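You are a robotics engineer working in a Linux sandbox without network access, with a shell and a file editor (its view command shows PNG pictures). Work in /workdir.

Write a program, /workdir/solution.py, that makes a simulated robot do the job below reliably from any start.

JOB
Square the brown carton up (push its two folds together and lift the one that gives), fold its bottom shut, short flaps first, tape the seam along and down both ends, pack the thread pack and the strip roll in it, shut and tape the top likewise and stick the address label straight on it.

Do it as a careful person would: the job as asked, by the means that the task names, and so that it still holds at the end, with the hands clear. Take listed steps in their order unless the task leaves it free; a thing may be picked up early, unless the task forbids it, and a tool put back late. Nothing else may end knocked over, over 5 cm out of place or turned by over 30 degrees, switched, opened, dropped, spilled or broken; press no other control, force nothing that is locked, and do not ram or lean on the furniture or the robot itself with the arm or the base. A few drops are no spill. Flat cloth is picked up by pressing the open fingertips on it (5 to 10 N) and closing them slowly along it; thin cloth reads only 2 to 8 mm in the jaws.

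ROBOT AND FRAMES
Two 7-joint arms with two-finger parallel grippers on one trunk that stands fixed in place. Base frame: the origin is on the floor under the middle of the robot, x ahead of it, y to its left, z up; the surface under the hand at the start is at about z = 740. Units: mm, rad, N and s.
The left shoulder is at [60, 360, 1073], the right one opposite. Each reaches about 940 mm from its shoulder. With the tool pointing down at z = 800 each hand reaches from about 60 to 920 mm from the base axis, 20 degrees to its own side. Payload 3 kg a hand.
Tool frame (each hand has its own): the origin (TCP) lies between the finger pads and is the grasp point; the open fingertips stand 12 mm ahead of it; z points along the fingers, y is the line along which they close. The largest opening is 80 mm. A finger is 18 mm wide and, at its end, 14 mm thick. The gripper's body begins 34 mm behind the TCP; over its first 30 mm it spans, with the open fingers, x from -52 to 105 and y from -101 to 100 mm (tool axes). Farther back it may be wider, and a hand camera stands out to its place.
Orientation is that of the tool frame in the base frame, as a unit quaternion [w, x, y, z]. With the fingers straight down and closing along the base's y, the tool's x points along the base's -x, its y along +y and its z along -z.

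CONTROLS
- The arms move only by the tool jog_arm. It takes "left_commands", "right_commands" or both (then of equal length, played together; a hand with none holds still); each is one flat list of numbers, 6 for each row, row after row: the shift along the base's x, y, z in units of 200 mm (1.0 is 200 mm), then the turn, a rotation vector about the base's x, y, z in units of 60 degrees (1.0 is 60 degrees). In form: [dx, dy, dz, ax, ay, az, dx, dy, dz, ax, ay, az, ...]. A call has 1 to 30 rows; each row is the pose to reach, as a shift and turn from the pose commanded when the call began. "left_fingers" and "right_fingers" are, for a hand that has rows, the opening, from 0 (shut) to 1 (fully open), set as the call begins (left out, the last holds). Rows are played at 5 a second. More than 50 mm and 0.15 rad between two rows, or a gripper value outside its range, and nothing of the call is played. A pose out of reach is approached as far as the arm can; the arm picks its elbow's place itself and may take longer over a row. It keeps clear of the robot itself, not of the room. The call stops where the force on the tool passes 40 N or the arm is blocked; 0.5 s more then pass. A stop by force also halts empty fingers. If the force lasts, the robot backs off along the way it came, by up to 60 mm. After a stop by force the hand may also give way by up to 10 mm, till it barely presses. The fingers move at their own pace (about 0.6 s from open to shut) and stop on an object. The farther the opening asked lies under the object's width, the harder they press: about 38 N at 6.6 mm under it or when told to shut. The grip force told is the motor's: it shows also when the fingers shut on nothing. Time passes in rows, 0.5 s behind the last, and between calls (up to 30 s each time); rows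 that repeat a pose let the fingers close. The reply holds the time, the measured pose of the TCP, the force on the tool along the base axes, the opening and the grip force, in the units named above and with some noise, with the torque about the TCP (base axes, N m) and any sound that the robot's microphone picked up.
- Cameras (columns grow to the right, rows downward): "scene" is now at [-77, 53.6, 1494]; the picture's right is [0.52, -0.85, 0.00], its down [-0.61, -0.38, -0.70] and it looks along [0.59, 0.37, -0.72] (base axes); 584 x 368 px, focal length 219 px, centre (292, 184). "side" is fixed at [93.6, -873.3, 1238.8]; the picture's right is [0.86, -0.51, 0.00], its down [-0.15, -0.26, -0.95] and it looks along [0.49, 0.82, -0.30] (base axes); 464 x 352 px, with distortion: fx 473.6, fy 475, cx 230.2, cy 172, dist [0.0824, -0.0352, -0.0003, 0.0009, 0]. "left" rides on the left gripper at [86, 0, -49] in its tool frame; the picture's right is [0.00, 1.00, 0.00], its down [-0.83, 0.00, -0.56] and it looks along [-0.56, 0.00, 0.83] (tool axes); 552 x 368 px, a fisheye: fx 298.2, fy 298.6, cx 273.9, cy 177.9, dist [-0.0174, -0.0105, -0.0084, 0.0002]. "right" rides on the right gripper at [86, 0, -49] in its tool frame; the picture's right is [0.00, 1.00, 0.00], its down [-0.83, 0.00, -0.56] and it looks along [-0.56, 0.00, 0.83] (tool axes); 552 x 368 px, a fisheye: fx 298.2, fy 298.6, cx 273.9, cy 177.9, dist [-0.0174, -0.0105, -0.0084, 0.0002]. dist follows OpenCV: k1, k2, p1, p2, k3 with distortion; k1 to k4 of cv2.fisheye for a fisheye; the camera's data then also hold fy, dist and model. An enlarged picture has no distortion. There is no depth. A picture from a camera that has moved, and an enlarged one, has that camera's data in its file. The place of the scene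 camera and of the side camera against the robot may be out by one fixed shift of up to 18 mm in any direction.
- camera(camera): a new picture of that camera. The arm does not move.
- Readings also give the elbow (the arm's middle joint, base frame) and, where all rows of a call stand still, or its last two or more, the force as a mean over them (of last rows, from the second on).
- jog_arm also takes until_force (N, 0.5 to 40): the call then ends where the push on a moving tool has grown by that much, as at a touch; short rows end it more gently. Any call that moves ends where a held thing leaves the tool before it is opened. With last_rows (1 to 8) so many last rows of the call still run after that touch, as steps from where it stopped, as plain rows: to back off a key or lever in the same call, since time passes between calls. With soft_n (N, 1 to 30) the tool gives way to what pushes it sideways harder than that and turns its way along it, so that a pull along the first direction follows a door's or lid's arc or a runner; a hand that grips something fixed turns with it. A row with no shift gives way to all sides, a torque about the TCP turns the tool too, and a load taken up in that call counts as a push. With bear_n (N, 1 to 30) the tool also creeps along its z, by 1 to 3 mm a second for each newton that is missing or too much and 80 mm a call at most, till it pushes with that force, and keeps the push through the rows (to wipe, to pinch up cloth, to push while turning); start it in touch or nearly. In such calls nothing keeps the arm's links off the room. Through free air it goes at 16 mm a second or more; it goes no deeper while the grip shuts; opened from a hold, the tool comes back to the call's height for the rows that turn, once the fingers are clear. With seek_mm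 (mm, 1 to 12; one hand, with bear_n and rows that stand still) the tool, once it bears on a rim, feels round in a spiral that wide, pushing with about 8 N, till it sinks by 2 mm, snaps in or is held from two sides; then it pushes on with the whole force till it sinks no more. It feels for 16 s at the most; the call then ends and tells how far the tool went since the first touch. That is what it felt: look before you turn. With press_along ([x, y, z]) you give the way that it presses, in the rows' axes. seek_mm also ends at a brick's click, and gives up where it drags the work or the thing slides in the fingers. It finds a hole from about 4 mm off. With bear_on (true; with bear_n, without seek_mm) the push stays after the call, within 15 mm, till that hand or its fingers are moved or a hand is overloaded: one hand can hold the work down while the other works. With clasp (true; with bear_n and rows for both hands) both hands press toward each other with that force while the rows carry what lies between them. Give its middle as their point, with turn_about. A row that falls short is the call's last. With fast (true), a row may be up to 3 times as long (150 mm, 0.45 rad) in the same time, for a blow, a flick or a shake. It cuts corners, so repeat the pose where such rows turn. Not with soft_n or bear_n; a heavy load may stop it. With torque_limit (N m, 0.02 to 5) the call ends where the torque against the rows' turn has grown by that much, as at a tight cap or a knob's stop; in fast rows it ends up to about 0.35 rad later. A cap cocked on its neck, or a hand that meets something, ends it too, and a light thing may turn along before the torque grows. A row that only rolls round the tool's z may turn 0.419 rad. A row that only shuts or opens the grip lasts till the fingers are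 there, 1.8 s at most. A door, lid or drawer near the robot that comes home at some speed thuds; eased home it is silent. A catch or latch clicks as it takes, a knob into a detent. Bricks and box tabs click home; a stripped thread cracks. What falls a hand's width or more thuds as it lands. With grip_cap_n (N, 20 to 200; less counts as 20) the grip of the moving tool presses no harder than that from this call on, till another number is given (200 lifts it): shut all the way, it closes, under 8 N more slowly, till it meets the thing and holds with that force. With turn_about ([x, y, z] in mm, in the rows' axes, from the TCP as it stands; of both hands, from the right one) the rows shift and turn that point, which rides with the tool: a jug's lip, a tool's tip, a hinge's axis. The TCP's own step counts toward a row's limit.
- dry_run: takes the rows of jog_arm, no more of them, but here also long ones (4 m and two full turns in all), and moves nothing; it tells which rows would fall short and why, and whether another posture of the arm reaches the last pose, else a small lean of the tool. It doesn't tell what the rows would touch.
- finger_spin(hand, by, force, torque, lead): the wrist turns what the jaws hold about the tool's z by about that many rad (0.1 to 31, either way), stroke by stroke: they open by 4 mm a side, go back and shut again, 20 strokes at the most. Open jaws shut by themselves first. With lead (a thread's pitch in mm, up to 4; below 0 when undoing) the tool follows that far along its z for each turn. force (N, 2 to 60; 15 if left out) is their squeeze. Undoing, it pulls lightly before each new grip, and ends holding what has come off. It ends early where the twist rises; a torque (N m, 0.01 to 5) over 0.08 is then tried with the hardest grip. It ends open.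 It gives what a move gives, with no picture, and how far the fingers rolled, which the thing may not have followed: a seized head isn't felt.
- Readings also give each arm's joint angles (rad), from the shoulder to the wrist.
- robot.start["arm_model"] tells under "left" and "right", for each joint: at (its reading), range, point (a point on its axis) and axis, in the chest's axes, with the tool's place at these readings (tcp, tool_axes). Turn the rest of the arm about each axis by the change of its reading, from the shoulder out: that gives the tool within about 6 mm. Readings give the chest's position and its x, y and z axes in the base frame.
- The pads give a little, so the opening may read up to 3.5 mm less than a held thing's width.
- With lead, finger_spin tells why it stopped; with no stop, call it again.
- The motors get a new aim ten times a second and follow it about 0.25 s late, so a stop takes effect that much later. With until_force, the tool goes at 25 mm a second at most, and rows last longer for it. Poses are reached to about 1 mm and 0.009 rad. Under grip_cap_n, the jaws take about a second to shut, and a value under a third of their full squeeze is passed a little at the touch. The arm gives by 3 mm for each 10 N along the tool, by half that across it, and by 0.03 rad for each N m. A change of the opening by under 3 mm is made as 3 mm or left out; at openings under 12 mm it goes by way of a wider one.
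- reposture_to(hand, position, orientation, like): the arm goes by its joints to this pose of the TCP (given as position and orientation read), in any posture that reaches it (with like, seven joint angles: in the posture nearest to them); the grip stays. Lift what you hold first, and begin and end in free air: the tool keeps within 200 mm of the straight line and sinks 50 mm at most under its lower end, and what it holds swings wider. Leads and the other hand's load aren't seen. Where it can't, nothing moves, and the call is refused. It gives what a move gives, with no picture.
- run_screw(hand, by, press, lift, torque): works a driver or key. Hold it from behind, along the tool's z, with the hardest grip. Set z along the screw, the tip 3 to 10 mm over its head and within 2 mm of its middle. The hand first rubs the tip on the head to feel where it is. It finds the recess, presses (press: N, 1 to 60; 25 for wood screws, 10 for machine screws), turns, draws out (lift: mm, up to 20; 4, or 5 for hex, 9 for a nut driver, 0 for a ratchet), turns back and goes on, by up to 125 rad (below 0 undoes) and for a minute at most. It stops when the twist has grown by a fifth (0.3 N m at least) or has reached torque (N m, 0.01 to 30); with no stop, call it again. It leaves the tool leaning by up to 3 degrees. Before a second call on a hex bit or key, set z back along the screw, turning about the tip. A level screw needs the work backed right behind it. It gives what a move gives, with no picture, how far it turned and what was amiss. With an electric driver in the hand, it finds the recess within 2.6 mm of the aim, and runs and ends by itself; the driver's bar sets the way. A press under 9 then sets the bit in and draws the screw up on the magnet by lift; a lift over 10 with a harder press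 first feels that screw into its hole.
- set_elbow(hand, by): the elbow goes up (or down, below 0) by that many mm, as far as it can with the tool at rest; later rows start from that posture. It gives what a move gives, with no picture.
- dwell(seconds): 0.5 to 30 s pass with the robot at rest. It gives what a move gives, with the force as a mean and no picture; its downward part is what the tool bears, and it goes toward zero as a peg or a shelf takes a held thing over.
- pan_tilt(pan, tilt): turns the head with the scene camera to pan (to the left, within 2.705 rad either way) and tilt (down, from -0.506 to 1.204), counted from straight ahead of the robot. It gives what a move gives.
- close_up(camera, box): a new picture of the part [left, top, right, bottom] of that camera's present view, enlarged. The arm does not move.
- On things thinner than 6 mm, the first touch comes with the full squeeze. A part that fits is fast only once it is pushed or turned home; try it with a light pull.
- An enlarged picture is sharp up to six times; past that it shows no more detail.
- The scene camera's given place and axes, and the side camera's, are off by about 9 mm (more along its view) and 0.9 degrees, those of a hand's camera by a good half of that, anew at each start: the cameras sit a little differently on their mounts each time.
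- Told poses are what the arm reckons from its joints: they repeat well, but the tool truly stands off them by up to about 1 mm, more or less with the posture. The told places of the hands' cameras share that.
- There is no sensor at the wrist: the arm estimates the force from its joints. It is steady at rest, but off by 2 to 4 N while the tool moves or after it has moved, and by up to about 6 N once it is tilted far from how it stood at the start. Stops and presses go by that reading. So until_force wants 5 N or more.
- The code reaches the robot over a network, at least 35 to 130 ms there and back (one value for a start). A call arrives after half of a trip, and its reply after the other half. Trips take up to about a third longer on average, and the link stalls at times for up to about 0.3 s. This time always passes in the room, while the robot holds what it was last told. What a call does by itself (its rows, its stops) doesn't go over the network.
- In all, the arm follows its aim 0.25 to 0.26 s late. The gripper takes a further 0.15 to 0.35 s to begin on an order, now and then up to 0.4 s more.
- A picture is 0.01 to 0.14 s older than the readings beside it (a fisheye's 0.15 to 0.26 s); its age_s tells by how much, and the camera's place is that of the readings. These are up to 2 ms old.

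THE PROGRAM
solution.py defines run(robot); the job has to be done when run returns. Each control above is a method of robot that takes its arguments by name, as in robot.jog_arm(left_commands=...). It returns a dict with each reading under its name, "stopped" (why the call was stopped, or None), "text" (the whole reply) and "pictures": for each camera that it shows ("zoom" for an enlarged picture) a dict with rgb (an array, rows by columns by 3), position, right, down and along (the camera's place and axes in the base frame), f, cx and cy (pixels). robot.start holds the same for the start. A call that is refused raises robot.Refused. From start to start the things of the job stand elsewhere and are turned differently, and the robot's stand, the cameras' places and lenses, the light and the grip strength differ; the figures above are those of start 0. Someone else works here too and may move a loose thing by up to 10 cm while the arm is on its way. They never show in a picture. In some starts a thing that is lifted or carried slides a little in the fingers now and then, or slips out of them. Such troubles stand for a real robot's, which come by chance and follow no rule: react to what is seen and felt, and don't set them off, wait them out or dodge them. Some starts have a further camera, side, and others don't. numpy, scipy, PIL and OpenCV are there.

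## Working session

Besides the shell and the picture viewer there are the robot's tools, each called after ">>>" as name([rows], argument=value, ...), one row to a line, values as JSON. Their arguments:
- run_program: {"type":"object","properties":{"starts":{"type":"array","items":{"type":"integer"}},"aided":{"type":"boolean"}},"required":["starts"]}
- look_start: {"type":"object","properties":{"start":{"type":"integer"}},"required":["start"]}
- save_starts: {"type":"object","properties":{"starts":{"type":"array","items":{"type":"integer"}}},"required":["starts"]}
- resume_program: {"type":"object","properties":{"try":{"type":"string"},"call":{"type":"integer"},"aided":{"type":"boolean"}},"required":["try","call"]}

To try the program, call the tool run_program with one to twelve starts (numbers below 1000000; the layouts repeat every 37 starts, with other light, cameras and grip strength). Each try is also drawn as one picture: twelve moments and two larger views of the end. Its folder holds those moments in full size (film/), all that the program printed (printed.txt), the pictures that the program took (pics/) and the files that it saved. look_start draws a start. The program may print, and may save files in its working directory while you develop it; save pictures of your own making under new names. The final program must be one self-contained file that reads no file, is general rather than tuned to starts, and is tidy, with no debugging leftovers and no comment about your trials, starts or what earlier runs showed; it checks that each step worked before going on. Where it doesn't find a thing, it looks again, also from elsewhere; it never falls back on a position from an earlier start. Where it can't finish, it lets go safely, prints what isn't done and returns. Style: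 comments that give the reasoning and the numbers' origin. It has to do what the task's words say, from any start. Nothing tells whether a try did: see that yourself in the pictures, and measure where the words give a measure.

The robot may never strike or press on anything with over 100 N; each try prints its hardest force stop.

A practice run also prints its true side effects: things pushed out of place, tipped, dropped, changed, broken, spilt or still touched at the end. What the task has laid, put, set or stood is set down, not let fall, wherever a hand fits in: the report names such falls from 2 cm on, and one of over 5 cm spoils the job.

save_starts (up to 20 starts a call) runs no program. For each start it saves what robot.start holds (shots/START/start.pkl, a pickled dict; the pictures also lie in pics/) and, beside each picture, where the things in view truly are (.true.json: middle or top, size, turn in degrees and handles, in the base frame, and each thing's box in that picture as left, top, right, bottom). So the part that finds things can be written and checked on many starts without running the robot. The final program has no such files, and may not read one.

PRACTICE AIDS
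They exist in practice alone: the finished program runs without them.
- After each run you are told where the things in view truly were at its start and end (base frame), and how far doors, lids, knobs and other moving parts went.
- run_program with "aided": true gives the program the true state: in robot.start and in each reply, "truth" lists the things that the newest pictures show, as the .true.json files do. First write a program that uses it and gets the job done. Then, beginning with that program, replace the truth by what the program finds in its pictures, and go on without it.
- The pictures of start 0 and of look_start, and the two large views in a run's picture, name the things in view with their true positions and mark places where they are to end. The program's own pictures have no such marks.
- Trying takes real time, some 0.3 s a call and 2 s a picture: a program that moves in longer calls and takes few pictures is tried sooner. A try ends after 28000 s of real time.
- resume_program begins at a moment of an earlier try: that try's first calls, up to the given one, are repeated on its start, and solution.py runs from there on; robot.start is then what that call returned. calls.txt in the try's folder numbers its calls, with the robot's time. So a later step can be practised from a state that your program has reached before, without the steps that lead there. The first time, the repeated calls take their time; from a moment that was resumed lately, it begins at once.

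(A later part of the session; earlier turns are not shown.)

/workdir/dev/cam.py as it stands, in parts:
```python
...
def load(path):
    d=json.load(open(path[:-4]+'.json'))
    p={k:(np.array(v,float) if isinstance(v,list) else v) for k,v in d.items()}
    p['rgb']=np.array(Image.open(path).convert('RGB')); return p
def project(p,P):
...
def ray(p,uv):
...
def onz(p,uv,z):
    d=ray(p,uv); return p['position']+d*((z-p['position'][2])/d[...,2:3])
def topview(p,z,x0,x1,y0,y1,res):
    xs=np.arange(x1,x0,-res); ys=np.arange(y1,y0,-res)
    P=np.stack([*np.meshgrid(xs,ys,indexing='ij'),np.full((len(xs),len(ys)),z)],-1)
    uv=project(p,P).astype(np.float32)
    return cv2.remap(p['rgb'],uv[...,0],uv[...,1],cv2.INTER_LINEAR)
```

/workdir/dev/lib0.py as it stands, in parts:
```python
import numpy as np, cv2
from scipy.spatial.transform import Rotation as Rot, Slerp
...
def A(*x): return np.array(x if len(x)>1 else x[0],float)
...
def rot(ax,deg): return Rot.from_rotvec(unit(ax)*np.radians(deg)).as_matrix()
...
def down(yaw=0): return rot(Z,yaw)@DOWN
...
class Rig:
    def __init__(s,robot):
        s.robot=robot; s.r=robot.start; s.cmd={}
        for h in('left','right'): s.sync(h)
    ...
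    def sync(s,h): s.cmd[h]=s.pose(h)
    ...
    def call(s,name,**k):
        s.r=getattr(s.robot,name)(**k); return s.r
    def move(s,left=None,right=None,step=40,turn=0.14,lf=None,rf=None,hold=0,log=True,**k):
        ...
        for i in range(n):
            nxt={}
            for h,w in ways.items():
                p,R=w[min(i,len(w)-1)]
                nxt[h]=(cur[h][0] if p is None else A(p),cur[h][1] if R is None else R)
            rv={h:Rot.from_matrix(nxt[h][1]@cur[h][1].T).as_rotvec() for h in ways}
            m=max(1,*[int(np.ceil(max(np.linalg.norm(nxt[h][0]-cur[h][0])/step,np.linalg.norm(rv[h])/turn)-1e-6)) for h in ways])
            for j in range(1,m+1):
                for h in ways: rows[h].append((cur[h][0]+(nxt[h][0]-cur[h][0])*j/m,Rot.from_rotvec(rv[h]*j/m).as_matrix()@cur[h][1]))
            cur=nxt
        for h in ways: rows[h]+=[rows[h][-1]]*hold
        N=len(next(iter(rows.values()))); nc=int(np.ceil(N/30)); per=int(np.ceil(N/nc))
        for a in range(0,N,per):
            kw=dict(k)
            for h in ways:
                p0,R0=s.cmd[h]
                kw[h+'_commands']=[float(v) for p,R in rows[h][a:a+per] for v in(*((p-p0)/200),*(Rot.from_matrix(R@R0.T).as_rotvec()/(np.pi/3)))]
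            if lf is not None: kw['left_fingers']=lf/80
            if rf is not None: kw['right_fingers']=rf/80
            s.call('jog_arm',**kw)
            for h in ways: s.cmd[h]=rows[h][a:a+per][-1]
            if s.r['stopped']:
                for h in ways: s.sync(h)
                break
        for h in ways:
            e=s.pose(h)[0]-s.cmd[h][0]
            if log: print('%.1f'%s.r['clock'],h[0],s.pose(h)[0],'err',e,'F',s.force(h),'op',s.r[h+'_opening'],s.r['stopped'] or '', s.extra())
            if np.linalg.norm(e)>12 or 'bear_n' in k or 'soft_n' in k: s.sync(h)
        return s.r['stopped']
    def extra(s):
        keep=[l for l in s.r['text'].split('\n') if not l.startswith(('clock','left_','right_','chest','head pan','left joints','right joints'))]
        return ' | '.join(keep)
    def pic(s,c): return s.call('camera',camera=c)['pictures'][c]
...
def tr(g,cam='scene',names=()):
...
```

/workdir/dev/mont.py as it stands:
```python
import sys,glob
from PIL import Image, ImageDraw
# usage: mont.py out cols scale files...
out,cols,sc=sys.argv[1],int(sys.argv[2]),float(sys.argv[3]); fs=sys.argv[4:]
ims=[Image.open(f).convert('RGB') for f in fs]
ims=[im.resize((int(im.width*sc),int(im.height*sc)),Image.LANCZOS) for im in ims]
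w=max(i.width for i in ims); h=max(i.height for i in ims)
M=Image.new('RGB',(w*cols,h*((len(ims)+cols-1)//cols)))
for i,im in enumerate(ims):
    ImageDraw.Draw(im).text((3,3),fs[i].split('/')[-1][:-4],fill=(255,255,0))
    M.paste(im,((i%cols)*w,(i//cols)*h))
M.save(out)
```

>>> run_program(starts=[5], aided=true)

```text
start 5: the program ran to its end; ended at 20 s after 14 calls; force stops 0; side effects: swap carton back is still touched; picture: runs/005_start5/film.png
truly, at the start (base frame, mm): brown carton middle [635.0, 34.0, 742.0], turned -87.0 degrees; thread pack middle [660.0, 242.0, 765.0], turned -135.0 degrees; brown carton inside top [595.0, 32.0, 813.0], turned -87.0 degrees; strip roll middle [649.0, 352.0, 765.0], turned -31.0 degrees; address label middle [835.0, 250.0, 815.0], turned -98.0 degrees; brown carton back wall middle [643.0, -106.0, 751.0], turned to 178.0 degrees (shut 90.0, open 0.0); brown carton right wall middle [644.0, -136.0, 744.0], turned to 2.0 degrees (shut 90.0, open 0.0); brown carton back bottom flap middle [562.0, -111.0, 751.0], turned to 0.0 degrees (shut 90.0, open 0.0); brown carton back top flap middle [724.0, -101.0, 751.0], turned to 0.0 degrees (shut 90.0, open 0.0); brown carton right bottom flap middle [567.0, -140.0, 744.0], turned to -0.0 degrees (shut 90.0, open 0.0); brown carton right top flap middle [722.0, -132.0, 744.0], turned to -0.0 degrees (shut 90.0, open 0.0); brown carton front bottom flap middle [554.0, 29.0, 742.0], turned to 0.0 degrees (shut 90.0, open 0.0); brown carton front top flap middle [716.0, 38.0, 742.0], turned to 0.0 degrees (shut 90.0, open 0.0); brown carton left wall middle [633.0, 64.0, 748.0], turned to 2.0 degrees (shut 90.0, open 0.0); brown carton left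 bottom flap middle [556.0, 59.0, 748.0], turned to 0.0 degrees (shut 90.0, open 0.0); brown carton left top flap middle [710.0, 68.0, 748.0], turned to 0.0 degrees (shut 90.0, open 0.0)
truly, at the end (base frame, mm): brown carton middle [623.0, -4.0, 745.0], turned -122.0 degrees; thread pack middle [660.0, 242.0, 765.0], turned -135.0 degrees; brown carton inside top [588.0, 14.0, 817.0], turned -122.0 degrees; strip roll middle [649.0, 352.0, 765.0], turned -31.0 degrees; address label middle [835.0, 250.0, 815.0], turned -98.0 degrees; brown carton right wall middle [534.0, -149.0, 742.0], turned to 2.0 degrees (shut 90.0, open 0.0); brown carton right bottom flap middle [468.0, -109.0, 742.0], turned to -0.0 degrees (shut 90.0, open 0.0); brown carton back wall middle [550.0, -124.0, 749.0], turned to 178.0 degrees (shut 90.0, open 0.0); brown carton right top flap middle [600.0, -190.0, 742.0], turned to 0.0 degrees (shut 90.0, open 0.0); brown carton left bottom flap middle [573.0, 62.0, 752.0], turned to 0.4 degrees (shut 90.0, open 0.0); brown carton front bottom flap middle [554.0, 38.0, 745.0], turned to 0.0 degrees (shut 90.0, open 0.0); brown carton back bottom flap middle [481.0, -81.0, 749.0], turned to 0.5 degrees (shut 90.0, open 0.0); brown carton back top flap middle [619.0, -166.0, 749.0], turned to 0.0 degrees (shut 90.0, open 0.0); brown carton left wall middle [639.0, 21.0, 753.0], turned to 2.0 degrees (shut 90.0, open 0.0); red tape gun middle [636.0, -409.0, 769.0], turned 35.0 degrees; brown carton front top flap middle [692.0, -47.0, 745.0], turned to 0.0 degrees (shut 90.0, open 0.0)
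truly, parts that move: brown carton back wall turns from 90 (shut) to 0 (open) degrees: 178 at the start, 178 to 178 on the way, 178 at the end; brown carton right wall turns from 90 (shut) to 0 (open) degrees: 2 at the start, 2 to 2 on the way, 2 at the end; brown carton back bottom flap turns from 90 (shut) to 0 (open) degrees: 0 at the start, 0 to 0.5 on the way, 0.5 at the end; brown carton back top flap turns from 90 (shut) to 0 (open) degrees: 0 at the start, 0 to 0 on the way, 0 at the end; brown carton right bottom flap turns from 90 (shut) to 0 (open) degrees: -0 at the start, -0 to -0 on the way, -0 at the end; brown carton right top flap turns from 90 (shut) to 0 (open) degrees: -0 at the start, -0 to -0 on the way, 0 at the end; brown carton front bottom flap turns from 90 (shut) to 0 (open) degrees: 0 at the start, 0 to 0 on the way, 0 at the end; brown carton front top flap turns from 90 (shut) to 0 (open) degrees: 0 at the start, 0 to 0 on the way, 0 at the end
ed pose now lies on the row's line, as far along as the tool got
11.8 l [481.3  79.8 764. ] err [ 1.3 -0.2  1.4] F [ 0.9  0.7 -0.4] op 80.0  
11.8 r [ 479.8 -139.2  764.1] err [-0.2  0.8  0.7] F [1.  1.1 0.5] op 80.0  
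12.8 l [481.2  80.4 830.3] err [1.2 0.4 0.3] F [ 0.4 -1.4 -2.1] op 80.0  
12.8 r [ 480.  -139.6  830.1] err [0.  0.4 0.1] F [ 0.6 -1.3  1.4] op 80.0  
   TRUTH C [624.0, -4.0, 742.0] yaw -122.0 tilt 0 | bbf:0 btf:0 bw:178 fbf:0 ftf:0 lbf:0 ltf:0 lw:2 rbf:0 rtf:0 rw:2
14.7 l [479.5 140.1 808.7] err [0. 0. 0.] F [ 0.5 -1.5 -0.4] op 80.0 stopped in row 5 (left hand): the arm was blocked (forearm on something outside); the commanded pose is now the measured one the left forearm leant on something, up to 98 N | hardest press of base, trunk or arm so far: 63 N | stops so far: 1 | stopped in row 5 (left hand): the arm was blocked (forearm on something outside); the commanded pose is now the measured one
14.7 r [ 480.4 -206.4  806.5] err [0. 0. 0.] F [-0.3  1.1  1. ] op 80.0 stopped in row 5 (left hand): the arm was blocked (forearm on something outside); the commanded pose is now the measured one the left forearm leant on something, up to 98 N | hardest press of base, trunk or arm so far: 63 N | stops so far: 1 | stopped in row 5 (left hand): the arm was blocked (forearm on something outside); the commanded pose is now the measured one
[-0.675, 0.609, 0.984, 2.569, 0.248, 0.101, -1.653] [-0.831, 0.559, 1.011, 2.601, 0.428, 0.183, -1.904]
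16.2 l [477.4 127.6 808.7] err [0. 0. 0.] F [-1.2 -0.8  1. ] op 80.0 stopped in row 1 (left hand): the arm was blocked (forearm on something outside); the commanded pose is now the measured one the left forearm leant on something, up to 40 N | hardest press of base, trunk or arm so far: 63 N | stops so far: 2 | stopped in row 1 (left hand): the arm was blocked (forearm on something outside); the commanded pose is now the measured one
19.0 r [ 478.4 -216.3  762.3] err [0. 0. 0.] F [1.8 0.2 2.6] op 80.0 stopped in row 2 (right hand): the force on the tool changed by as much as was asked; the commanded pose now lies on the row's line, as far along as the tool got hardest press of base, trunk or arm so far: 63 N | stops so far: 2 | stopped in row 2 (right hand): the force on the tool changed by as much as was asked; the commanded pose now lies on the row's line, as far along as the tool got
   TRUTH C [623.0, -4.0, 745.0] yaw -122.0 tilt 2 | bbf:0 btf:0 bw:178 fbf:0 ftf:0 lbf:0 lw:2 rbf:0 rtf:0 rw:2
13.337599754333496
```

```bash
cd /workdir; head -12 runs/005_start5/printed.txt | cut -c1-260; ls runs/005_start5/film; python3 -c "
from PIL import Image
print(Image.open('runs/005_start5/film.png').size, Image.open('runs/005_start5/film/00_0s.png').size)"
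```

```text
4.4 l [632.4  73.5 799.2] err [-0.5 -0.4 -0.8] F [-0.5  0.  -1. ] op 80.0  
4.4 r [ 644.1 -145.7  799.2] err [-0.3  0.1 -0.8] F [0.5 0.2 1. ] op 80.0  
[0.244, 0.686, 0.23, 1.841, -0.25, 0.644, -0.897] [0.098, 0.649, 0.255, 1.922, -0.274, 0.602, -1.096]
6.9 l [632.1  73.3 762.6] err [0. 0. 0.] F [-0.4  1.6  2.5] op 80.0 stopped in row 2 (left hand): the force on the tool changed by as much as was asked; the commanded pose now lies on the row's line, as far along as the tool got stopped in row 2 (left hand): t
9.4 r [ 643.7 -145.8  763.4] err [0. 0. 0.] F [ 0.4 -1.1  0.4] op 80.0 stopped in row 2 (right hand): the force on the tool changed by as much as was asked; the commanded pose now lies on the row's line, as far along as the tool got stopped in row 2 (right han
11.8 l [481.3  79.8 764. ] err [ 1.3 -0.2  1.4] F [ 0.9  0.7 -0.4] op 80.0  
11.8 r [ 479.8 -139.2  764.1] err [-0.2  0.8  0.7] F [1.  1.1 0.5] op 80.0  
12.8 l [481.2  80.4 830.3] err [1.2 0.4 0.3] F [ 0.4 -1.4 -2.1] op 80.0  
12.8 r [ 480.  -139.6  830.1] err [0.  0.4 0.1] F [ 0.6 -1.3  1.4] op 80.0  
   TRUTH C [624.0, -4.0, 742.0] yaw -122.0 tilt 0 | bbf:0 btf:0 bw:178 fbf:0 ftf:0 lbf:0 ltf:0 lw:2 rbf:0 rtf:0 rw:2
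14.7 l [479.5 140.1 808.7] err [0. 0. 0.] F [ 0.5 -1.5 -0.4] op 80.0 stopped in row 5 (left hand): the arm was blocked (forearm on something outside); the commanded pose is now the measured one the left forearm leant on something, up to 98 N | hardest press of
14.7 r [ 480.4 -206.4  806.5] err [0. 0. 0.] F [-0.3  1.1  1. ] op 80.0 stopped in row 5 (left hand): the arm was blocked (forearm on something outside); the commanded pose is now the measured one the left forearm leant on something, up to 98 N | hardest press
00_0s.png
01_7s.png
02_7s.png
03_13s.png
04_13s.png
05_13s.png
06_13s.png
07_19s.png
08_19s.png
09_19s.png
10_19s.png
11_20s.png
(1280, 1000) (640, 400)
```

View /workdir/runs/005_start5/film.png

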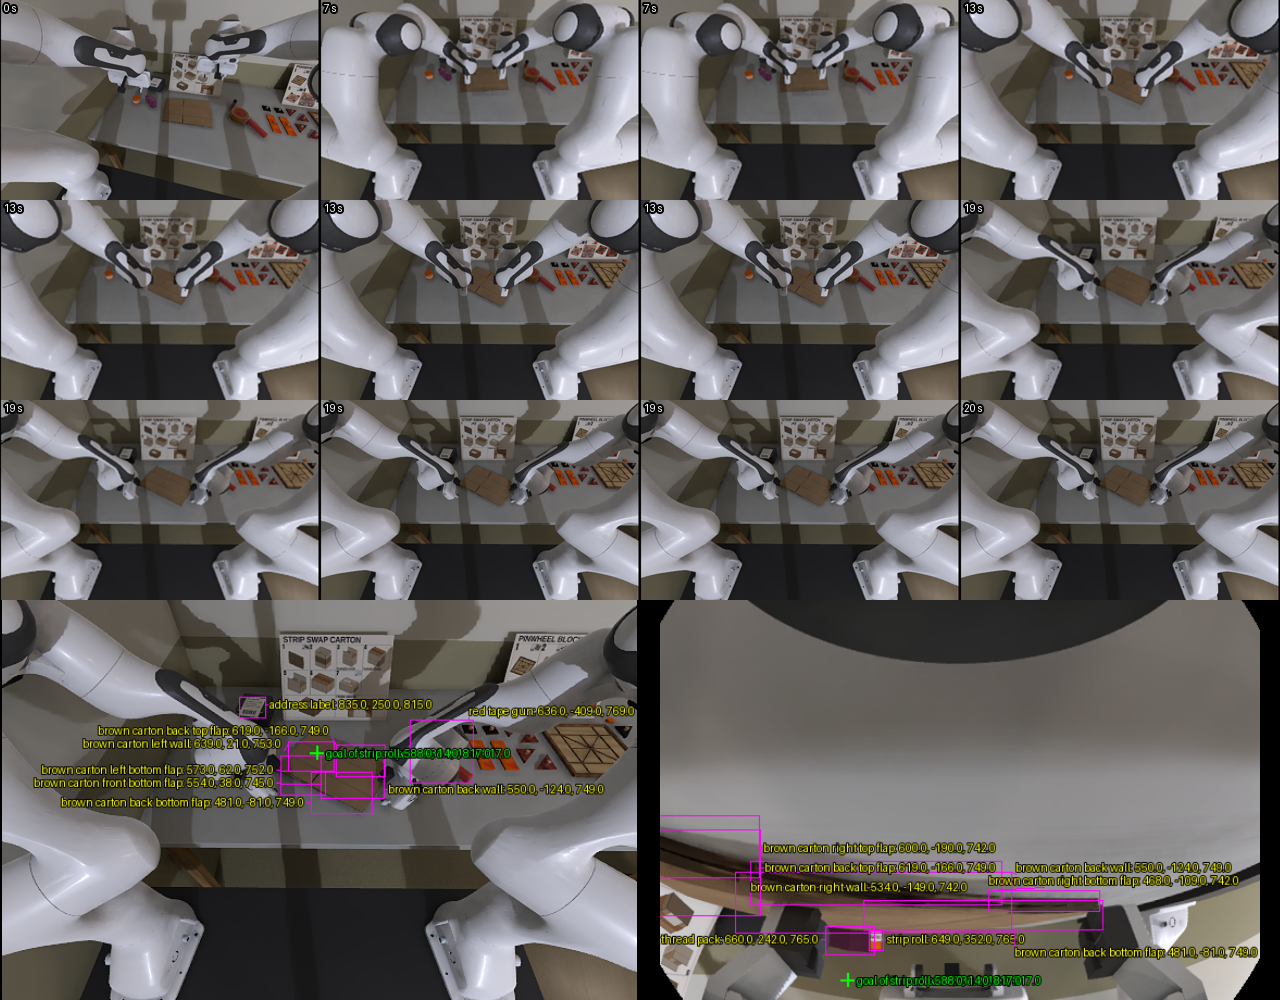

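```bash
cd /workdir; cat > dev/kin.py <<'E'
import numpy as np, pickle
from scipy.spatial.transform import Rotation as Rot
ST=pickle.load(open('/workdir/shots/0/start.pkl','rb')); MODEL=ST['arm_model']; CH=np.array([0,0,1073.1])
def rodr(a,t):
    K=np.array([[0,-a[2],a[1]],[a[2],0,-a[0]],[-a[1],a[0],0]]); return np.eye(3)+np.sin(t)*K+(1-np.cos(t))*K@K
def fk(h,q):
    m=MODEL[h]; R=np.eye(3); t=CH.copy(); pts=[];axs=[]
    for i in range(7):
        a=np.array(m['axis'][i]); a=a/np.linalg.norm(a); p=np.array(m['point'][i])
        pts.append(R@p+t); axs.append(R@a)
        Ri=rodr(a,q[i]-m['at'][i]); t=R@(p-Ri@p)+t; R=R@Ri
    return R@np.array(m['tcp'])+t, R@np.array(m['tool_axes']).T, np.array(pts),np.array(axs)
if __name__=='__main__':
    np.set_printoptions(precision=2,suppress=True)
    for h,q in(('left',[-0.675, 0.609, 0.984, 2.569, 0.248, 0.101, -1.653]),('right',[-0.831, 0.559, 1.011, 2.601, 0.428, 0.183, -1.904]),('left',[0]*7),('right',[0]*7)):
        p,R,pts,ax=fk(h,q); print(h,p,'\n',R,'\n',np.hstack([pts,ax]))
E
python3 dev/kin.py; python3 dev/mont.py dev/m.png 3 1 $(ls runs/005_start5/pics/*.png | tail -3)
```

```text
left [479.31 141.33 808.97] 
 [[ 0.02  1.   -0.  ]
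 [ 0.86 -0.02 -0.51]
 [-0.51  0.01 -0.86]] 
 [[  60.    360.   1073.1     0.      0.     -1.  ]
 [  60.    360.   1073.1    -0.62    0.78    0.  ]
 [ 201.13  472.99 1332.24   -0.45   -0.36   -0.82]
 [ 273.28  442.76 1306.19    0.19    0.86   -0.48]
 [ 391.83  241.85  990.24   -0.1     0.5     0.86]
 [ 391.83  241.85  990.24   -0.06    0.86   -0.51]
 [ 479.49  191.97  895.21    0.      0.51    0.86]]
right [ 479.59 -204.91  807.24] 
 [[ 0.   -1.   -0.  ]
 [-0.86 -0.    0.52]
 [-0.52 -0.   -0.86]] 
 [[  60.   -360.   1073.1     0.      0.      1.  ]
 [  60.   -360.   1073.1     0.74    0.67    0.  ]
 [ 172.94 -483.81 1341.01    0.36   -0.39    0.85]
 [ 249.61 -464.1  1317.81   -0.09    0.89    0.45]
 [ 396.47 -287.69  999.12    0.17    0.46   -0.87]
 [ 396.47 -287.69  999.12    0.32    0.81    0.49]
 [ 479.69 -256.67  892.8    -0.      0.52   -0.86]]
left [ -27.98  360.07 1980.14] 
 [[ 1. -0.  0.]
 [ 0.  1.  0.]
 [-0. -0.  1.]] 
 [[  60.    360.   1073.1     0.      0.     -1.  ]
 [  60.    360.   1073.1    -0.      1.      0.  ]
 [  60.05  360.01 1389.07   -0.     -0.     -1.  ]
 [ 142.5   359.96 1389.12   -0.      1.     -0.  ]
 [  60.    360.07 1773.1     0.     -0.     -1.  ]
 [  60.    360.07 1773.1    -0.      1.     -0.  ]
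 [ -28.01  360.05 1880.14   -0.     -0.     -1.  ]]
right [ -27.98 -360.   1980.11] 
 [[ 1.  0.  0.]
 [-0.  1. -0.]
 [-0.  0.  1.]] 
 [[  60.   -360.   1073.1     0.      0.      1.  ]
 [  60.   -360.   1073.1     0.      1.      0.  ]
 [  59.99 -360.05 1389.11    0.      0.      1.  ]
 [ 142.49 -360.01 1389.13    0.      1.     -0.  ]
 [  60.01 -360.   1773.12   -0.     -0.      1.  ]
 [  60.01 -360.   1773.12    0.      1.      0.  ]
 [ -28.   -360.05 1880.11    0.     -0.      1.  ]]
```

View /workdir/dev/m.png

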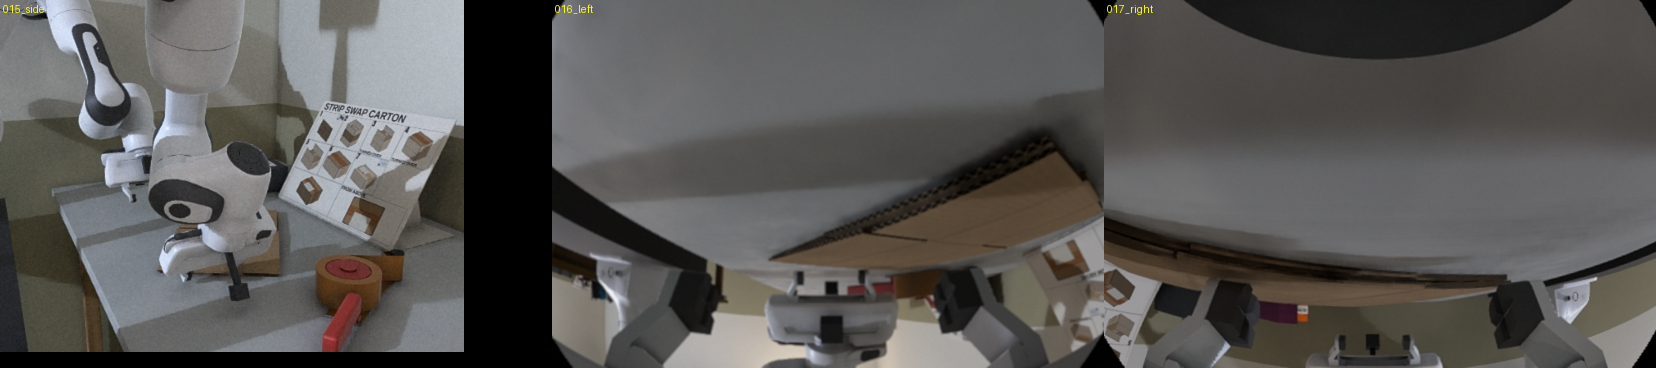

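```bash
cd /workdir; python3 dev/mont.py dev/m.png 2 1.3 runs/005_start5/film/07_19s.png runs/005_start5/pics/000_side.png; cat runs/005_start5/pics/000_side.json; cat runs/005_start5/calls.txt
```

```text
{"position": [163.9, -950.0, 1164.8], "right": [0.8946, -0.4469, 0.0], "down": [-0.1111, -0.2223, -0.9686], "along": [0.4329, 0.8665, -0.2485], "f": 473.6, "cx": 230.2, "cy": 172.0, "fy": 475.0, "dist": [0.0824, -0.0352, -0.0003, 0.0009, 0], "model": "radial", "age_s": 0.027}1 1.2 s pan_tilt
2 4.4 s jog_arm
3 6.9 s jog_arm
4 9.4 s jog_arm
5 11.8 s jog_arm
6 12.8 s jog_arm
7 13.0 s camera
8 14.7 s jog_arm
9 16.2 s jog_arm
10 19.0 s jog_arm
11 19.2 s camera
12 19.3 s camera
13 19.4 s camera
14 19.5 s camera
```

View /workdir/dev/m.png

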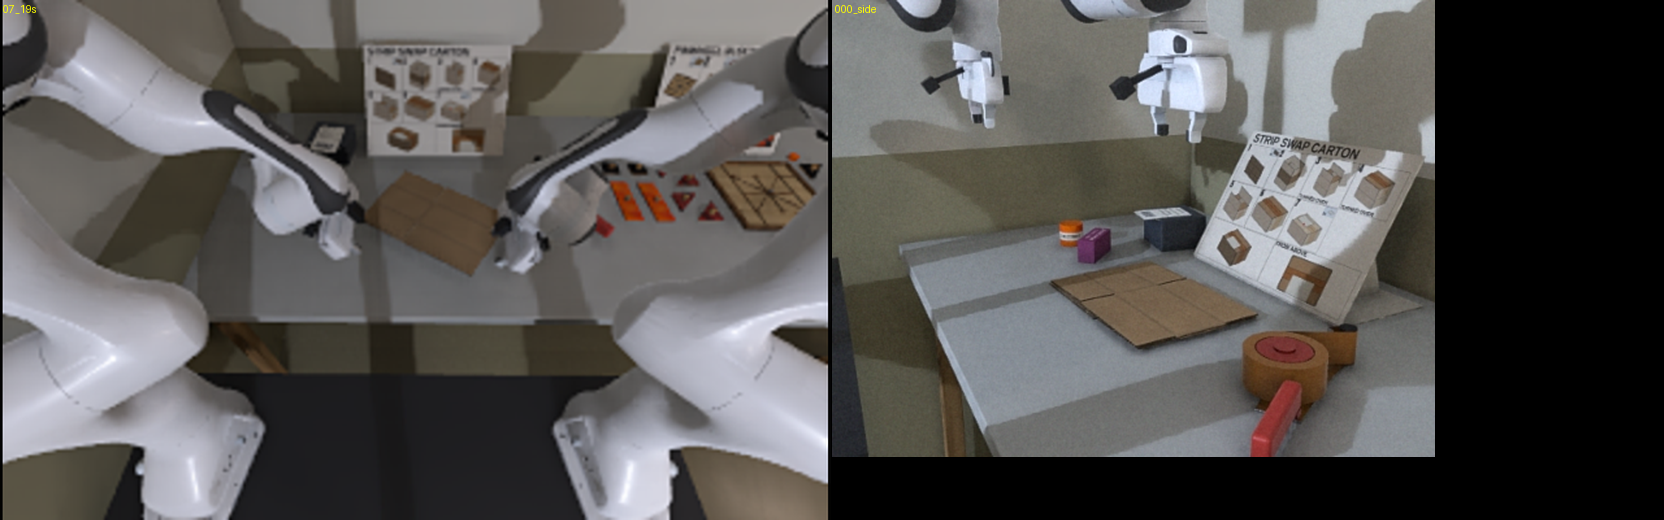

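```bash
cd /workdir; python3 - <<'E'
import sys; sys.path.insert(0,'/workdir/dev')
from cam import *
tiles=[]
for s in [5,0,1,2,4,7,9,13,15,20]:
    p=load(f'/workdir/shots/{s}/pics/000_scene.png')
    t=topview(p,0,-300,1500,0,1400,5).copy()
    t=np.clip(t*(110/np.median(t[t>5])),0,255).astype(np.uint8)
    for y in range(400,1400,200): cv2.line(t,((1400-y)//5,340),((1400-y)//5,359),(0,255,255),1); cv2.putText(t,str(y),((1400-y)//5-14,335),0,.35,(255,255,0),1)
    cv2.putText(t,str(s),(2,14),0,.5,(255,255,0),1); tiles.append(t)
Image.fromarray(np.vstack([np.hstack(tiles[i:i+5]) for i in range(0,10,5)])).save('/workdir/dev/m.png')
E
```

```text
(no output)
```

View /workdir/dev/m.png

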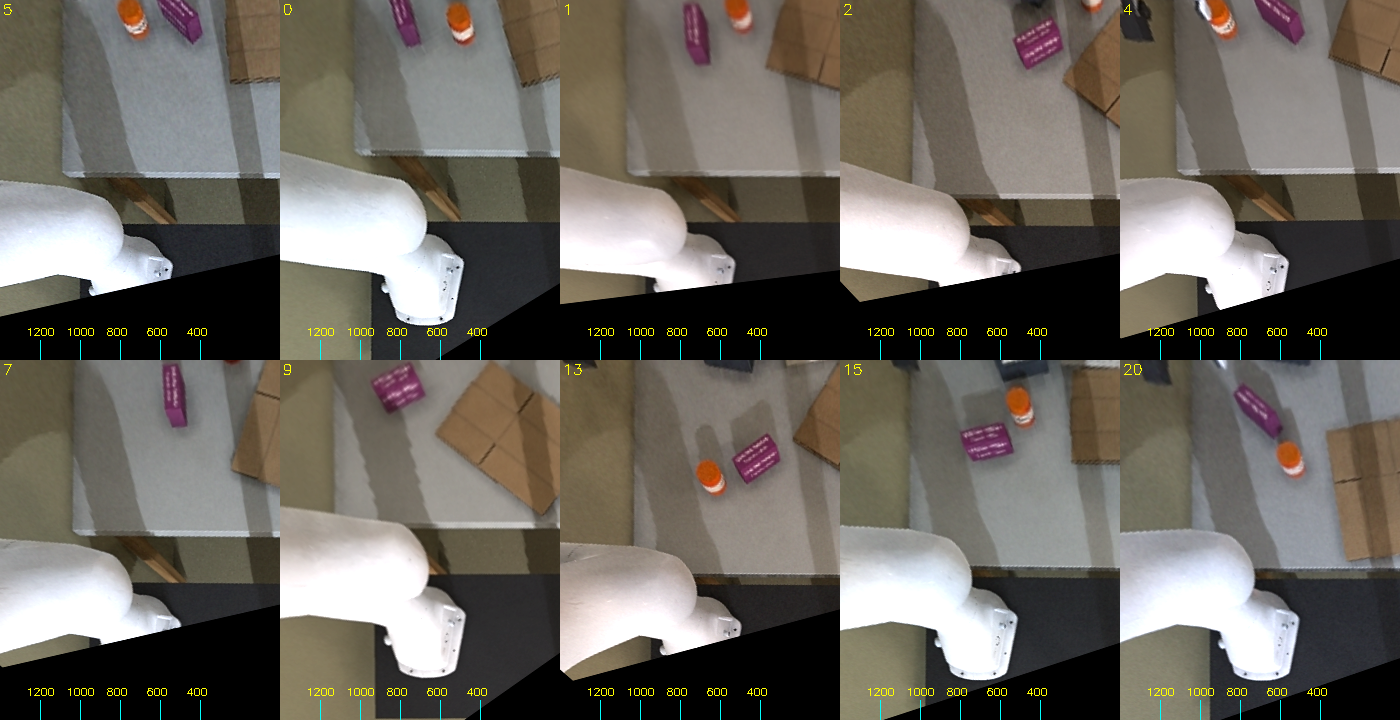

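```bash
cd /workdir; python3 - <<'E'
import sys; sys.path.insert(0,'/workdir/dev')
from cam import *
np.set_printoptions(precision=0,suppress=True)
p=load('/workdir/shots/5/pics/000_side.png'); q=load('/workdir/shots/5/pics/000_scene.png')
print('table left-front corner (side)',onz(p,[52,188],740))
print('table left edge far (side)',onz(p,[230,168],740))
d=ray(p,[275,108]); 
for y in (540,560,580,620,700): 
    P=p['position']+d*(y-p['position'][1])/d[1]; print(y,P,project(q,P))
im=np.clip(q['rgb'][:160,100:340]*1.4,0,255).astype(np.uint8)
Image.fromarray(im).resize((720,480)).save('/workdir/dev/m.png')
E
```

```text
table left-front corner (side) [304. 602. 740.]
table left edge far (side) [930. 585. 740.]
540 [1093.  540.  959.] [241.  92.]
560 [1105.  560.  956.] [239.  91.]
580 [1118.  580.  953.] [236.  90.]
620 [1143.  620.  948.] [231.  89.]
700 [1193.  700.  937.] [221.  86.]
```

View /workdir/dev/m.png

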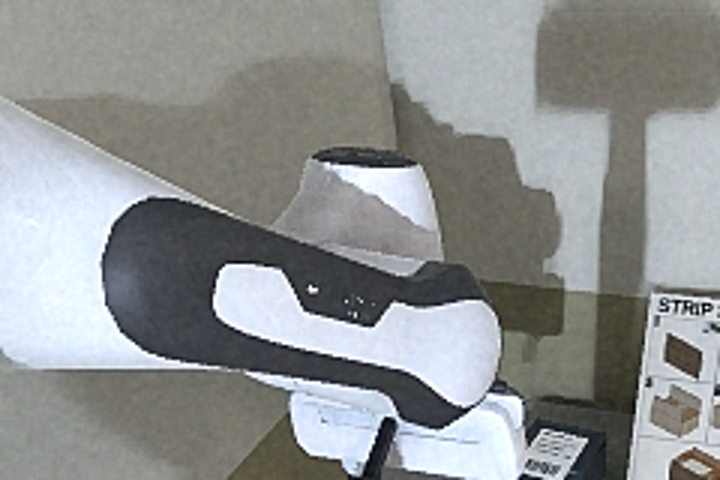

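```bash
cd /workdir; python3 - <<'E'
s=open('dev/lib0.py').read()
s=s.replace("""        s.r=getattr(s.robot,name)(**k); return s.r""","""        s.r=getattr(s.robot,name)(**k); s.n+=1
        import json
        with open('log.jsonl','a') as f: f.write(json.dumps({'n':s.n,'name':name,'args':k,'r':{a:b for a,b in s.r.items() if a not in('pictures',)}},default=lambda o:np.asarray(o).tolist())+'\\n')
        return s.r""")
s=s.replace("s.robot=robot; s.r=robot.start; s.cmd={}","s.robot=robot; s.r=robot.start; s.cmd={}; s.n=0")
s=s.replace("""s.r['stopped'] or '', s.extra())""","""'ey',s.r[h+'_elbow'][1], s.extra() if h==list(ways)[-1] else '')""")
s=s.replace("""if log: print('%.1f'%s.r['clock']""","""if log: print('#%d'%s.n,'%.1f'%s.r['clock']""")
s=s.replace("return ' | '.join(keep)","return ' | '.join(k.replace('the force on the tool changed by as much as was asked','TOUCH').split('; the commanded')[0] for k in keep if not k.startswith(('stops so far','hardest')))[:200]")
open('dev/lib0.py','w').write(s)
E
cat > solution.py <<'E'
import sys,time; sys.path.insert(0,'/workdir/dev')
from lib0 import *
def run(robot):
    g=Rig(robot)
    rng=np.random.default_rng(1)
    g.move(left=((450,330,1050),down()),right=((480,-200,1000),down()),log=False)
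    for i in range(60):
        p=A(rng.uniform(380,620),rng.uniform(-350,0),rng.uniform(900,1050))
        R=rot(X,rng.uniform(-30,50))@rot(Y,rng.uniform(-50,30))@down(rng.uniform(-90,90))
        g.move(right=(p,R),log=False)
        if g.r['stopped']: print(i,g.extra())
        if i%10==0:
            q=g.r['right_joint angles']; g.call('dwell',seconds=3); print(np.round(A(g.r['right_joint angles'])-q,3).tolist())
    r=g.call('dry_run',right_commands=[0,0,0,0,0,1, 2,0,0,0,0,1]); print(r['text'][:600]); print(r.keys())
E
```

```text
(no output)
```

>>> run_program(starts=[5])

```text
start 5: the program ran to its end; ended at 185 s after 68 calls; force stops 0; side effects: none; picture: runs/006_start5/film.png
truly, at the start (base frame, mm): brown carton middle [635.0, 34.0, 742.0], turned -87.0 degrees; thread pack middle [660.0, 242.0, 765.0], turned -135.0 degrees; brown carton inside top [595.0, 32.0, 813.0], turned -87.0 degrees; strip roll middle [649.0, 352.0, 765.0], turned -31.0 degrees; address label middle [835.0, 250.0, 815.0], turned -98.0 degrees; brown carton back wall middle [643.0, -106.0, 751.0], turned to 178.0 degrees (shut 90.0, open 0.0); brown carton right wall middle [644.0, -136.0, 744.0], turned to 2.0 degrees (shut 90.0, open 0.0); brown carton back bottom flap middle [562.0, -111.0, 751.0], turned to 0.0 degrees (shut 90.0, open 0.0); brown carton back top flap middle [724.0, -101.0, 751.0], turned to 0.0 degrees (shut 90.0, open 0.0); brown carton right bottom flap middle [567.0, -140.0, 744.0], turned to -0.0 degrees (shut 90.0, open 0.0); brown carton right top flap middle [722.0, -132.0, 744.0], turned to -0.0 degrees (shut 90.0, open 0.0); brown carton front bottom flap middle [554.0, 29.0, 742.0], turned to 0.0 degrees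 (shut 90.0, open 0.0); brown carton front top flap middle [716.0, 38.0, 742.0], turned to 0.0 degrees (shut 90.0, open 0.0); brown carton left wall middle [633.0, 64.0, 748.0], turned to 2.0 degrees (shut 90.0, open 0.0); brown carton left bottom flap middle [556.0, 59.0, 748.0], turned to 0.0 degrees (shut 90.0, open 0.0); brown carton left top flap middle [710.0, 68.0, 748.0], turned to 0.0 degrees (shut 90.0, open 0.0)
truly, at the end (base frame, mm): brown carton middle [635.0, 34.0, 742.0], turned -87.0 degrees; thread pack middle [660.0, 242.0, 765.0], turned -135.0 degrees; brown carton inside top [595.0, 32.0, 813.0], turned -87.0 degrees; strip roll middle [649.0, 352.0, 765.0], turned -31.0 degrees; address label middle [835.0, 250.0, 815.0], turned -98.0 degrees; brown carton back bottom flap middle [562.0, -111.0, 751.0], turned to 0.0 degrees (shut 90.0, open 0.0); brown carton right bottom flap middle [567.0, -140.0, 744.0], turned to -0.0 degrees (shut 90.0, open 0.0); brown carton right wall middle [644.0, -136.0, 744.0], turned to 2.0 degrees (shut 90.0, open 0.0); brown carton back wall middle [643.0, -106.0, 751.0], turned to 178.0 degrees (shut 90.0, open 0.0); brown carton front bottom flap middle [554.0, 29.0, 742.0], turned to 0.0 degrees (shut 90.0, open 0.0); brown carton left bottom flap middle [556.0, 59.0, 748.0], turned to 0.0 degrees (shut 90.0, open 0.0); red tape gun middle [636.0, -409.0, 769.0], turned 35.0 degrees; brown carton right top flap middle [722.0, -132.0, 744.0], turned to -0.0 degrees (shut 90.0, open 0.0); brown carton back top flap middle [724.0, -101.0, 751.0], turned to 0.0 degrees (shut 90.0, open 0.0); brown carton left wall middle [633.0, 64.0, 748.0], turned to 2.0 degrees (shut 90.0, open 0.0); brown carton front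 top flap middle [716.0, 38.0, 742.0], turned to 0.0 degrees (shut 90.0, open 0.0)
truly, parts that move: brown carton back wall turns from 90 (shut) to 0 (open) degrees: 178 at the start, 178 to 178 on the way, 178 at the end; brown carton right wall turns from 90 (shut) to 0 (open) degrees: 2 at the start, 2 to 2 on the way, 2 at the end; brown carton back bottom flap turns from 90 (shut) to 0 (open) degrees: 0 at the start, 0 to 0 on the way, 0 at the end; brown carton back top flap turns from 90 (shut) to 0 (open) degrees: 0 at the start, 0 to 0 on the way, 0 at the end; brown carton right bottom flap turns from 90 (shut) to 0 (open) degrees: -0 at the start, -0 to -0 on the way, -0 at the end; brown carton right top flap turns from 90 (shut) to 0 (open) degrees: -0 at the start, -0 to -0 on the way, -0 at the end; brown carton front bottom flap turns from 90 (shut) to 0 (open) degrees: 0 at the start, 0 to 0 on the way, 0 at the end; brown carton front top flap turns from 90 (shut) to 0 (open) degrees: 0 at the start, 0 to 0 on the way, 0 at the end
[-0.001, 0.0, 0.0, 0.002, -0.007, 0.002, 0.007]
[0.001, 0.002, 0.0, 0.0, -0.002, 0.0, -0.003]
[0.0, 0.0, 0.0, 0.0, 0.0, 0.0, 0.0]
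[0.0, 0.0, 0.0, 0.0, -0.004, 0.0, 0.002]
[-0.002, 0.0, -0.001, -0.003, -0.01, 0.001, 0.005]
[0.0, 0.001, 0.002, 0.0, 0.0, 0.0, 0.004]
right hand would fall short: row 1, 2 (row 1: joint 5, 6 at its end (1 is at the shoulder); short by 2.0 mm and 0.855 rad; no clear posture reaches the last pose from here; it does with the tool turned by [0.454, -0.192, -0.175] rad about the base axes)
dict_keys(['stopped', 'text', 'right hand would fall short', 'pictures'])
```

```bash
cd /workdir; cat >> dev/kin.py <<'E'
LO={h:np.array(MODEL[h]['range'])[:,0] for h in('left','right')}; HI={h:np.array(MODEL[h]['range'])[:,1] for h in('left','right')}
def jac(h,q):
    p,R,pts,ax=fk(h,q); return p,R,np.vstack([np.cross(ax,p-pts).T/1000,ax.T]),pts
def ik(h,q,p1,R1,it=6,W=None):
    q=np.array(q,float); W=np.ones(7) if W is None else W
    for _ in range(it):
        p,R,J,_=jac(h,q); e=np.r_[(p1-p)/1000,Rot.from_matrix(R1@R.T).as_rotvec()]
        if np.abs(e).max()<2e-4: break
        JW=J*W; dq=JW.T@np.linalg.solve(JW@J.T+1e-4*np.eye(6),e); q=np.clip(q+dq,LO[h],HI[h])
    return q
def null(h,q):
    J=jac(h,q)[2]; return np.linalg.svd(J)[2][-1]
E
cat > dev/fitnull.py <<'E'
import sys,json; sys.path.insert(0,'/workdir/dev')
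from kin import *
np.set_printoptions(precision=2,suppress=True,linewidth=170)
L=[json.loads(l) for l in open('/workdir/runs/006_start5/log.jsonl')]
h='right'; prev=None; out=[]
for e in L:
    if e['name']=='dry_run': continue
    q1=np.array(e['r'][h+'_joint angles'])
    if prev is not None and e['name']=='jog_arm':
        q=prev.copy(); p0,R0,_,_=fk(h,q); rows=np.array(e['args'][h+'_commands']).reshape(-1,6)
        for r in rows: q=ik(h,q,p0+r[:3]*200,Rot.from_rotvec(r[3:]*np.pi/3).as_matrix()@R0)
        n=null(h,q1); n*=np.sign(n[0])
        out.append((len(rows),q1,(q1-q)@n,n))
    prev=q1
for o in out[:32]: print(o[0],o[1],'dnull %.2f'%o[2],o[3])
E
python3 dev/fitnull.py
```

```text
8 [ 0.57  0.19  0.11  2.31  2.33  0.31 -1.15] dnull -0.01 [ 0.69 -0.02 -0.69  0.03 -0.07  0.09  0.16]
11 [ 0.62  0.29 -0.23  1.91 -0.31  1.33  0.44] dnull 0.13 [ 0.66  0.04 -0.71  0.01  0.19 -0.05 -0.14]
9 [ 2.27  0.42 -1.41  2.72  0.56 -0.16  0.76] dnull -2.05 [ 0.07  0.02 -0.21  0.08 -0.74 -0.01  0.63]
15 [ 2.58  0.79 -2.2   2.75  0.6   0.84 -1.66] dnull -0.61 [ 0.41 -0.37 -0.4   0.06 -0.55 -0.26  0.4 ]
7 [ 1.81  0.68 -1.28  2.28  0.62  0.22 -1.34] dnull 0.03 [ 0.11  0.29 -0.08 -0.08  0.75  0.16 -0.54]
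8 [ 2.21  0.24 -2.29  2.48  0.87  1.07 -1.95] dnull -0.11 [ 0.68 -0.18 -0.64  0.03 -0.2  -0.17  0.13]
8 [ 2.4   0.93 -1.76  2.51  0.55  1.21 -0.97] dnull 0.03 [ 0.17 -0.62 -0.1   0.06 -0.53 -0.31  0.44]
6 [ 2.15  0.56 -2.02  2.46  0.87  0.95 -1.21] dnull 0.00 [ 0.46 -0.47 -0.34  0.06 -0.47 -0.37  0.31]
6 [ 2.72  0.8  -1.81  2.69  2.01  0.46 -1.47] dnull -0.06 [ 0.19 -0.66 -0.17 -0.1   0.05 -0.56 -0.42]
10 [ 2.05  0.31 -2.28  2.41  0.7   1.6  -0.58] dnull -0.45 [ 0.68 -0.23 -0.62  0.03 -0.18 -0.18  0.18]
5 [ 1.92  0.32 -2.11  2.42  0.64  1.41  0.06] dnull -0.01 [ 0.64 -0.32 -0.57  0.04 -0.26 -0.21  0.23]
9 [ 2.66  0.97 -1.97  2.85  2.24  0.81 -0.61] dnull 0.00 [ 0.28 -0.62 -0.32 -0.09 -0.04 -0.49 -0.44]
16 [ 1.59  0.95 -1.44  1.92  0.49  1.28 -1.34] dnull 0.02 [ 0.08  0.59 -0.31 -0.05  0.58  0.25 -0.39]
16 [ 1.55  1.21 -1.58  1.57  1.03  1.77  0.89] dnull 0.02 [ 0.02 -0.56  0.45  0.05 -0.52 -0.41  0.21]
8 [ 1.73  1.28 -1.75  2.37  1.23  1.03 -0.12] dnull -0.03 [ 0.13 -0.65  0.11  0.05 -0.45 -0.55  0.19]
4 [ 1.96  1.44 -1.52  2.52  1.37  0.74 -0.37] dnull -0.01 [ 0.02  0.67 -0.09 -0.04  0.42  0.59 -0.14]
9 [ 2.27  0.92 -1.87  2.65  1.44  1.37 -0.28] dnull -0.01 [ 0.26 -0.66 -0.13  0.02 -0.31 -0.62  0.07]
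7 [ 1.75  1.15 -1.69  2.01  1.12  1.37  0.69] dnull -0.01 [ 0.09 -0.63  0.26  0.05 -0.49 -0.5   0.2 ]
14 [ 1.69  1.06 -1.36  2.32  1.14  0.45 -1.32] dnull -0.01 [ 0.11  0.54 -0.17 -0.08  0.61  0.44 -0.32]
10 [ 1.58  0.9  -1.62  2.28  1.02  1.26 -0.47] dnull 0.00 [ 0.05 -0.66  0.14  0.06 -0.47 -0.5   0.26]
7 [ 2.07  1.15 -1.7   2.2   1.18  1.18  0.29] dnull 0.00 [ 0.1  -0.64  0.18  0.05 -0.47 -0.53  0.19]
7 [ 2.46  1.16 -1.75  2.95  1.49  0.78 -0.84] dnull -0.02 [ 0.14 -0.67 -0.18  0.02 -0.3  -0.64  0.06]
9 [ 1.57  0.69 -1.42  1.98  1.32  1.27 -1.68] dnull 0.03 [ 0.13  0.59 -0.4  -0.03  0.46  0.5  -0.11]
18 [ 1.86  0.7  -1.31  2.44  1.85  0.37  0.27] dnull -0.01 [ 0.29  0.63 -0.33  0.07  0.07  0.57  0.29]
5 [ 1.96  0.38 -1.45  2.42  1.41  0.73  0.6 ] dnull 0.01 [ 0.2   0.63 -0.31 -0.03  0.4   0.55 -0.1 ]
14 [ 1.63  0.67 -1.4   2.4   2.21  0.82 -1.85] dnull 0.02 [ 0.22  0.67 -0.27  0.08  0.12  0.5   0.4 ]
7 [ 2.27  0.81 -1.93  2.88  1.83  1.13 -2.38] dnull -0.05 [ 0.3  -0.63 -0.3  -0.04 -0.2  -0.6  -0.15]
6 [ 2.07  1.14 -1.63  2.31  1.18  0.99 -1.59] dnull -0.01 [ 0.05 -0.64  0.14  0.05 -0.48 -0.53  0.21]
13 [ 2.16  1.27 -1.8   2.14  1.18  1.62  0.36] dnull -0.00 [ 0.17 -0.65  0.2   0.05 -0.42 -0.54  0.19]
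6 [ 1.62  1.12 -1.51  2.15  1.13  1.79  0.17] dnull 0.00 [ 0.03  0.67 -0.26 -0.05  0.38  0.54 -0.21]
11 [ 1.93  1.2  -1.46  2.63  2.65  1.08 -0.25] dnull 0.01 [0.11 0.72 0.04 0.07 0.16 0.32 0.57]
12 [ 1.17  1.27 -1.75  1.75  1.35  2.07 -1.04] dnull 0.04 [ 0.12 -0.59  0.38  0.03 -0.47 -0.51  0.1 ]
```

```bash
cd /workdir; python3 - <<'E'
s=open('dev/lib0.py').read()
a=s.index("        N=len(next(iter(rows.values())))"); b=s.index("        for h in ways:\n            e=s.pose")
s=s[:a]+'''        N=len(next(iter(rows.values()))); a=0
        while a<N:
            nc=int(np.ceil((N-a)/30)); per=int(np.ceil((N-a)/nc))
            if 'left' in ways:
                for attempt in range(2):
                    q=A(s.r['left_joint angles']); ok=0
                    for p,R in rows['left'][a:a+per]:
                        q=kin.ik('left',q,p,R)
                        if kin.fk('left',q)[2][2:4,1].max()>395: break
                        ok+=1
                    if ok>=min(per,2) or attempt: break
                    s.call('set_elbow',hand='left',by=150); print('  elbow',s.r['left_elbow'],s.r['left_joint angles'],s.extra())
                per=max(ok,1)
            kw=dict(k)
            for h in ways:
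                p0,R0=s.cmd[h]
                kw[h+'_commands']=[float(v) for p,R in rows[h][a:a+per] for v in(*((p-p0)/200),*(Rot.from_matrix(R@R0.T).as_rotvec()/(np.pi/3)))]
            if lf is not None: kw['left_fingers']=lf/80
            if rf is not None: kw['right_fingers']=rf/80
            s.call('jog_arm',**kw)
            for h in ways: s.cmd[h]=rows[h][a:a+per][-1]
            if s.r['stopped']:
                for h in ways: s.sync(h)
                break
            a+=per
'''+s[b:]
s=s.replace("import numpy as np, cv2","import numpy as np, cv2, kin")
open('dev/lib0.py','w').write(s)
E
cat > solution.py <<'E'
import sys,time; sys.path.insert(0,'/workdir/dev')
from lib0 import *
def run(robot):
    g=Rig(robot)
    g.call('pan_tilt',pan=0,tilt=0.85)
    yaw=-87; u=rot(Z,yaw)@X; c=A(635,34,0)+70*u
    RL=down(-90+3); RR=down(90+3)
    g.move(left=(c-110*u+Z*790,RL),right=(c+110*u+Z*790,RR),lf=80,rf=80,log=False)
    g.move(left=(c-110*u+Z*758.5,RL),right=(c+110*u+Z*760,RR),step=10)
    c2=A(500,-30,0)
    g.move(left=(c2+110*Y+Z*758.5,down(-90)),right=(c2-110*Y+Z*760,down(90)),step=20)
    g.move(left=(c2+110*Y+Z*810,None),right=(c2-110*Y+Z*810,None),log=False)
    T=tr(g)
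    t=20
    RL=rot(X,-t)@down(-90); RR=rot(X,t)@down(90)
    g.move(left=(c2+200*Y+Z*790,RL),right=(c2-200*Y+Z*790,RR))
    zt=740+12*np.cos(np.radians(t))+9*np.sin(np.radians(t))
    g.move(left=(c2+200*Y+Z*(zt+.3),None),right=(c2-200*Y+Z*(zt+.3),None),step=10)
    g.move(left=(c2+186*Y+Z*(zt+.3),None),right=(c2-186*Y+Z*(zt+.3),None),step=10)
    for d in (184,182,180,178):
        g.move(left=(c2+d*Y+Z*(zt+.3),None),right=(c2-d*Y+Z*(zt+.3),None),step=10,hold=2)
    tr(g); g.pic('side'); g.pic('left'); g.pic('right')
E
```

```text
(no output)
```

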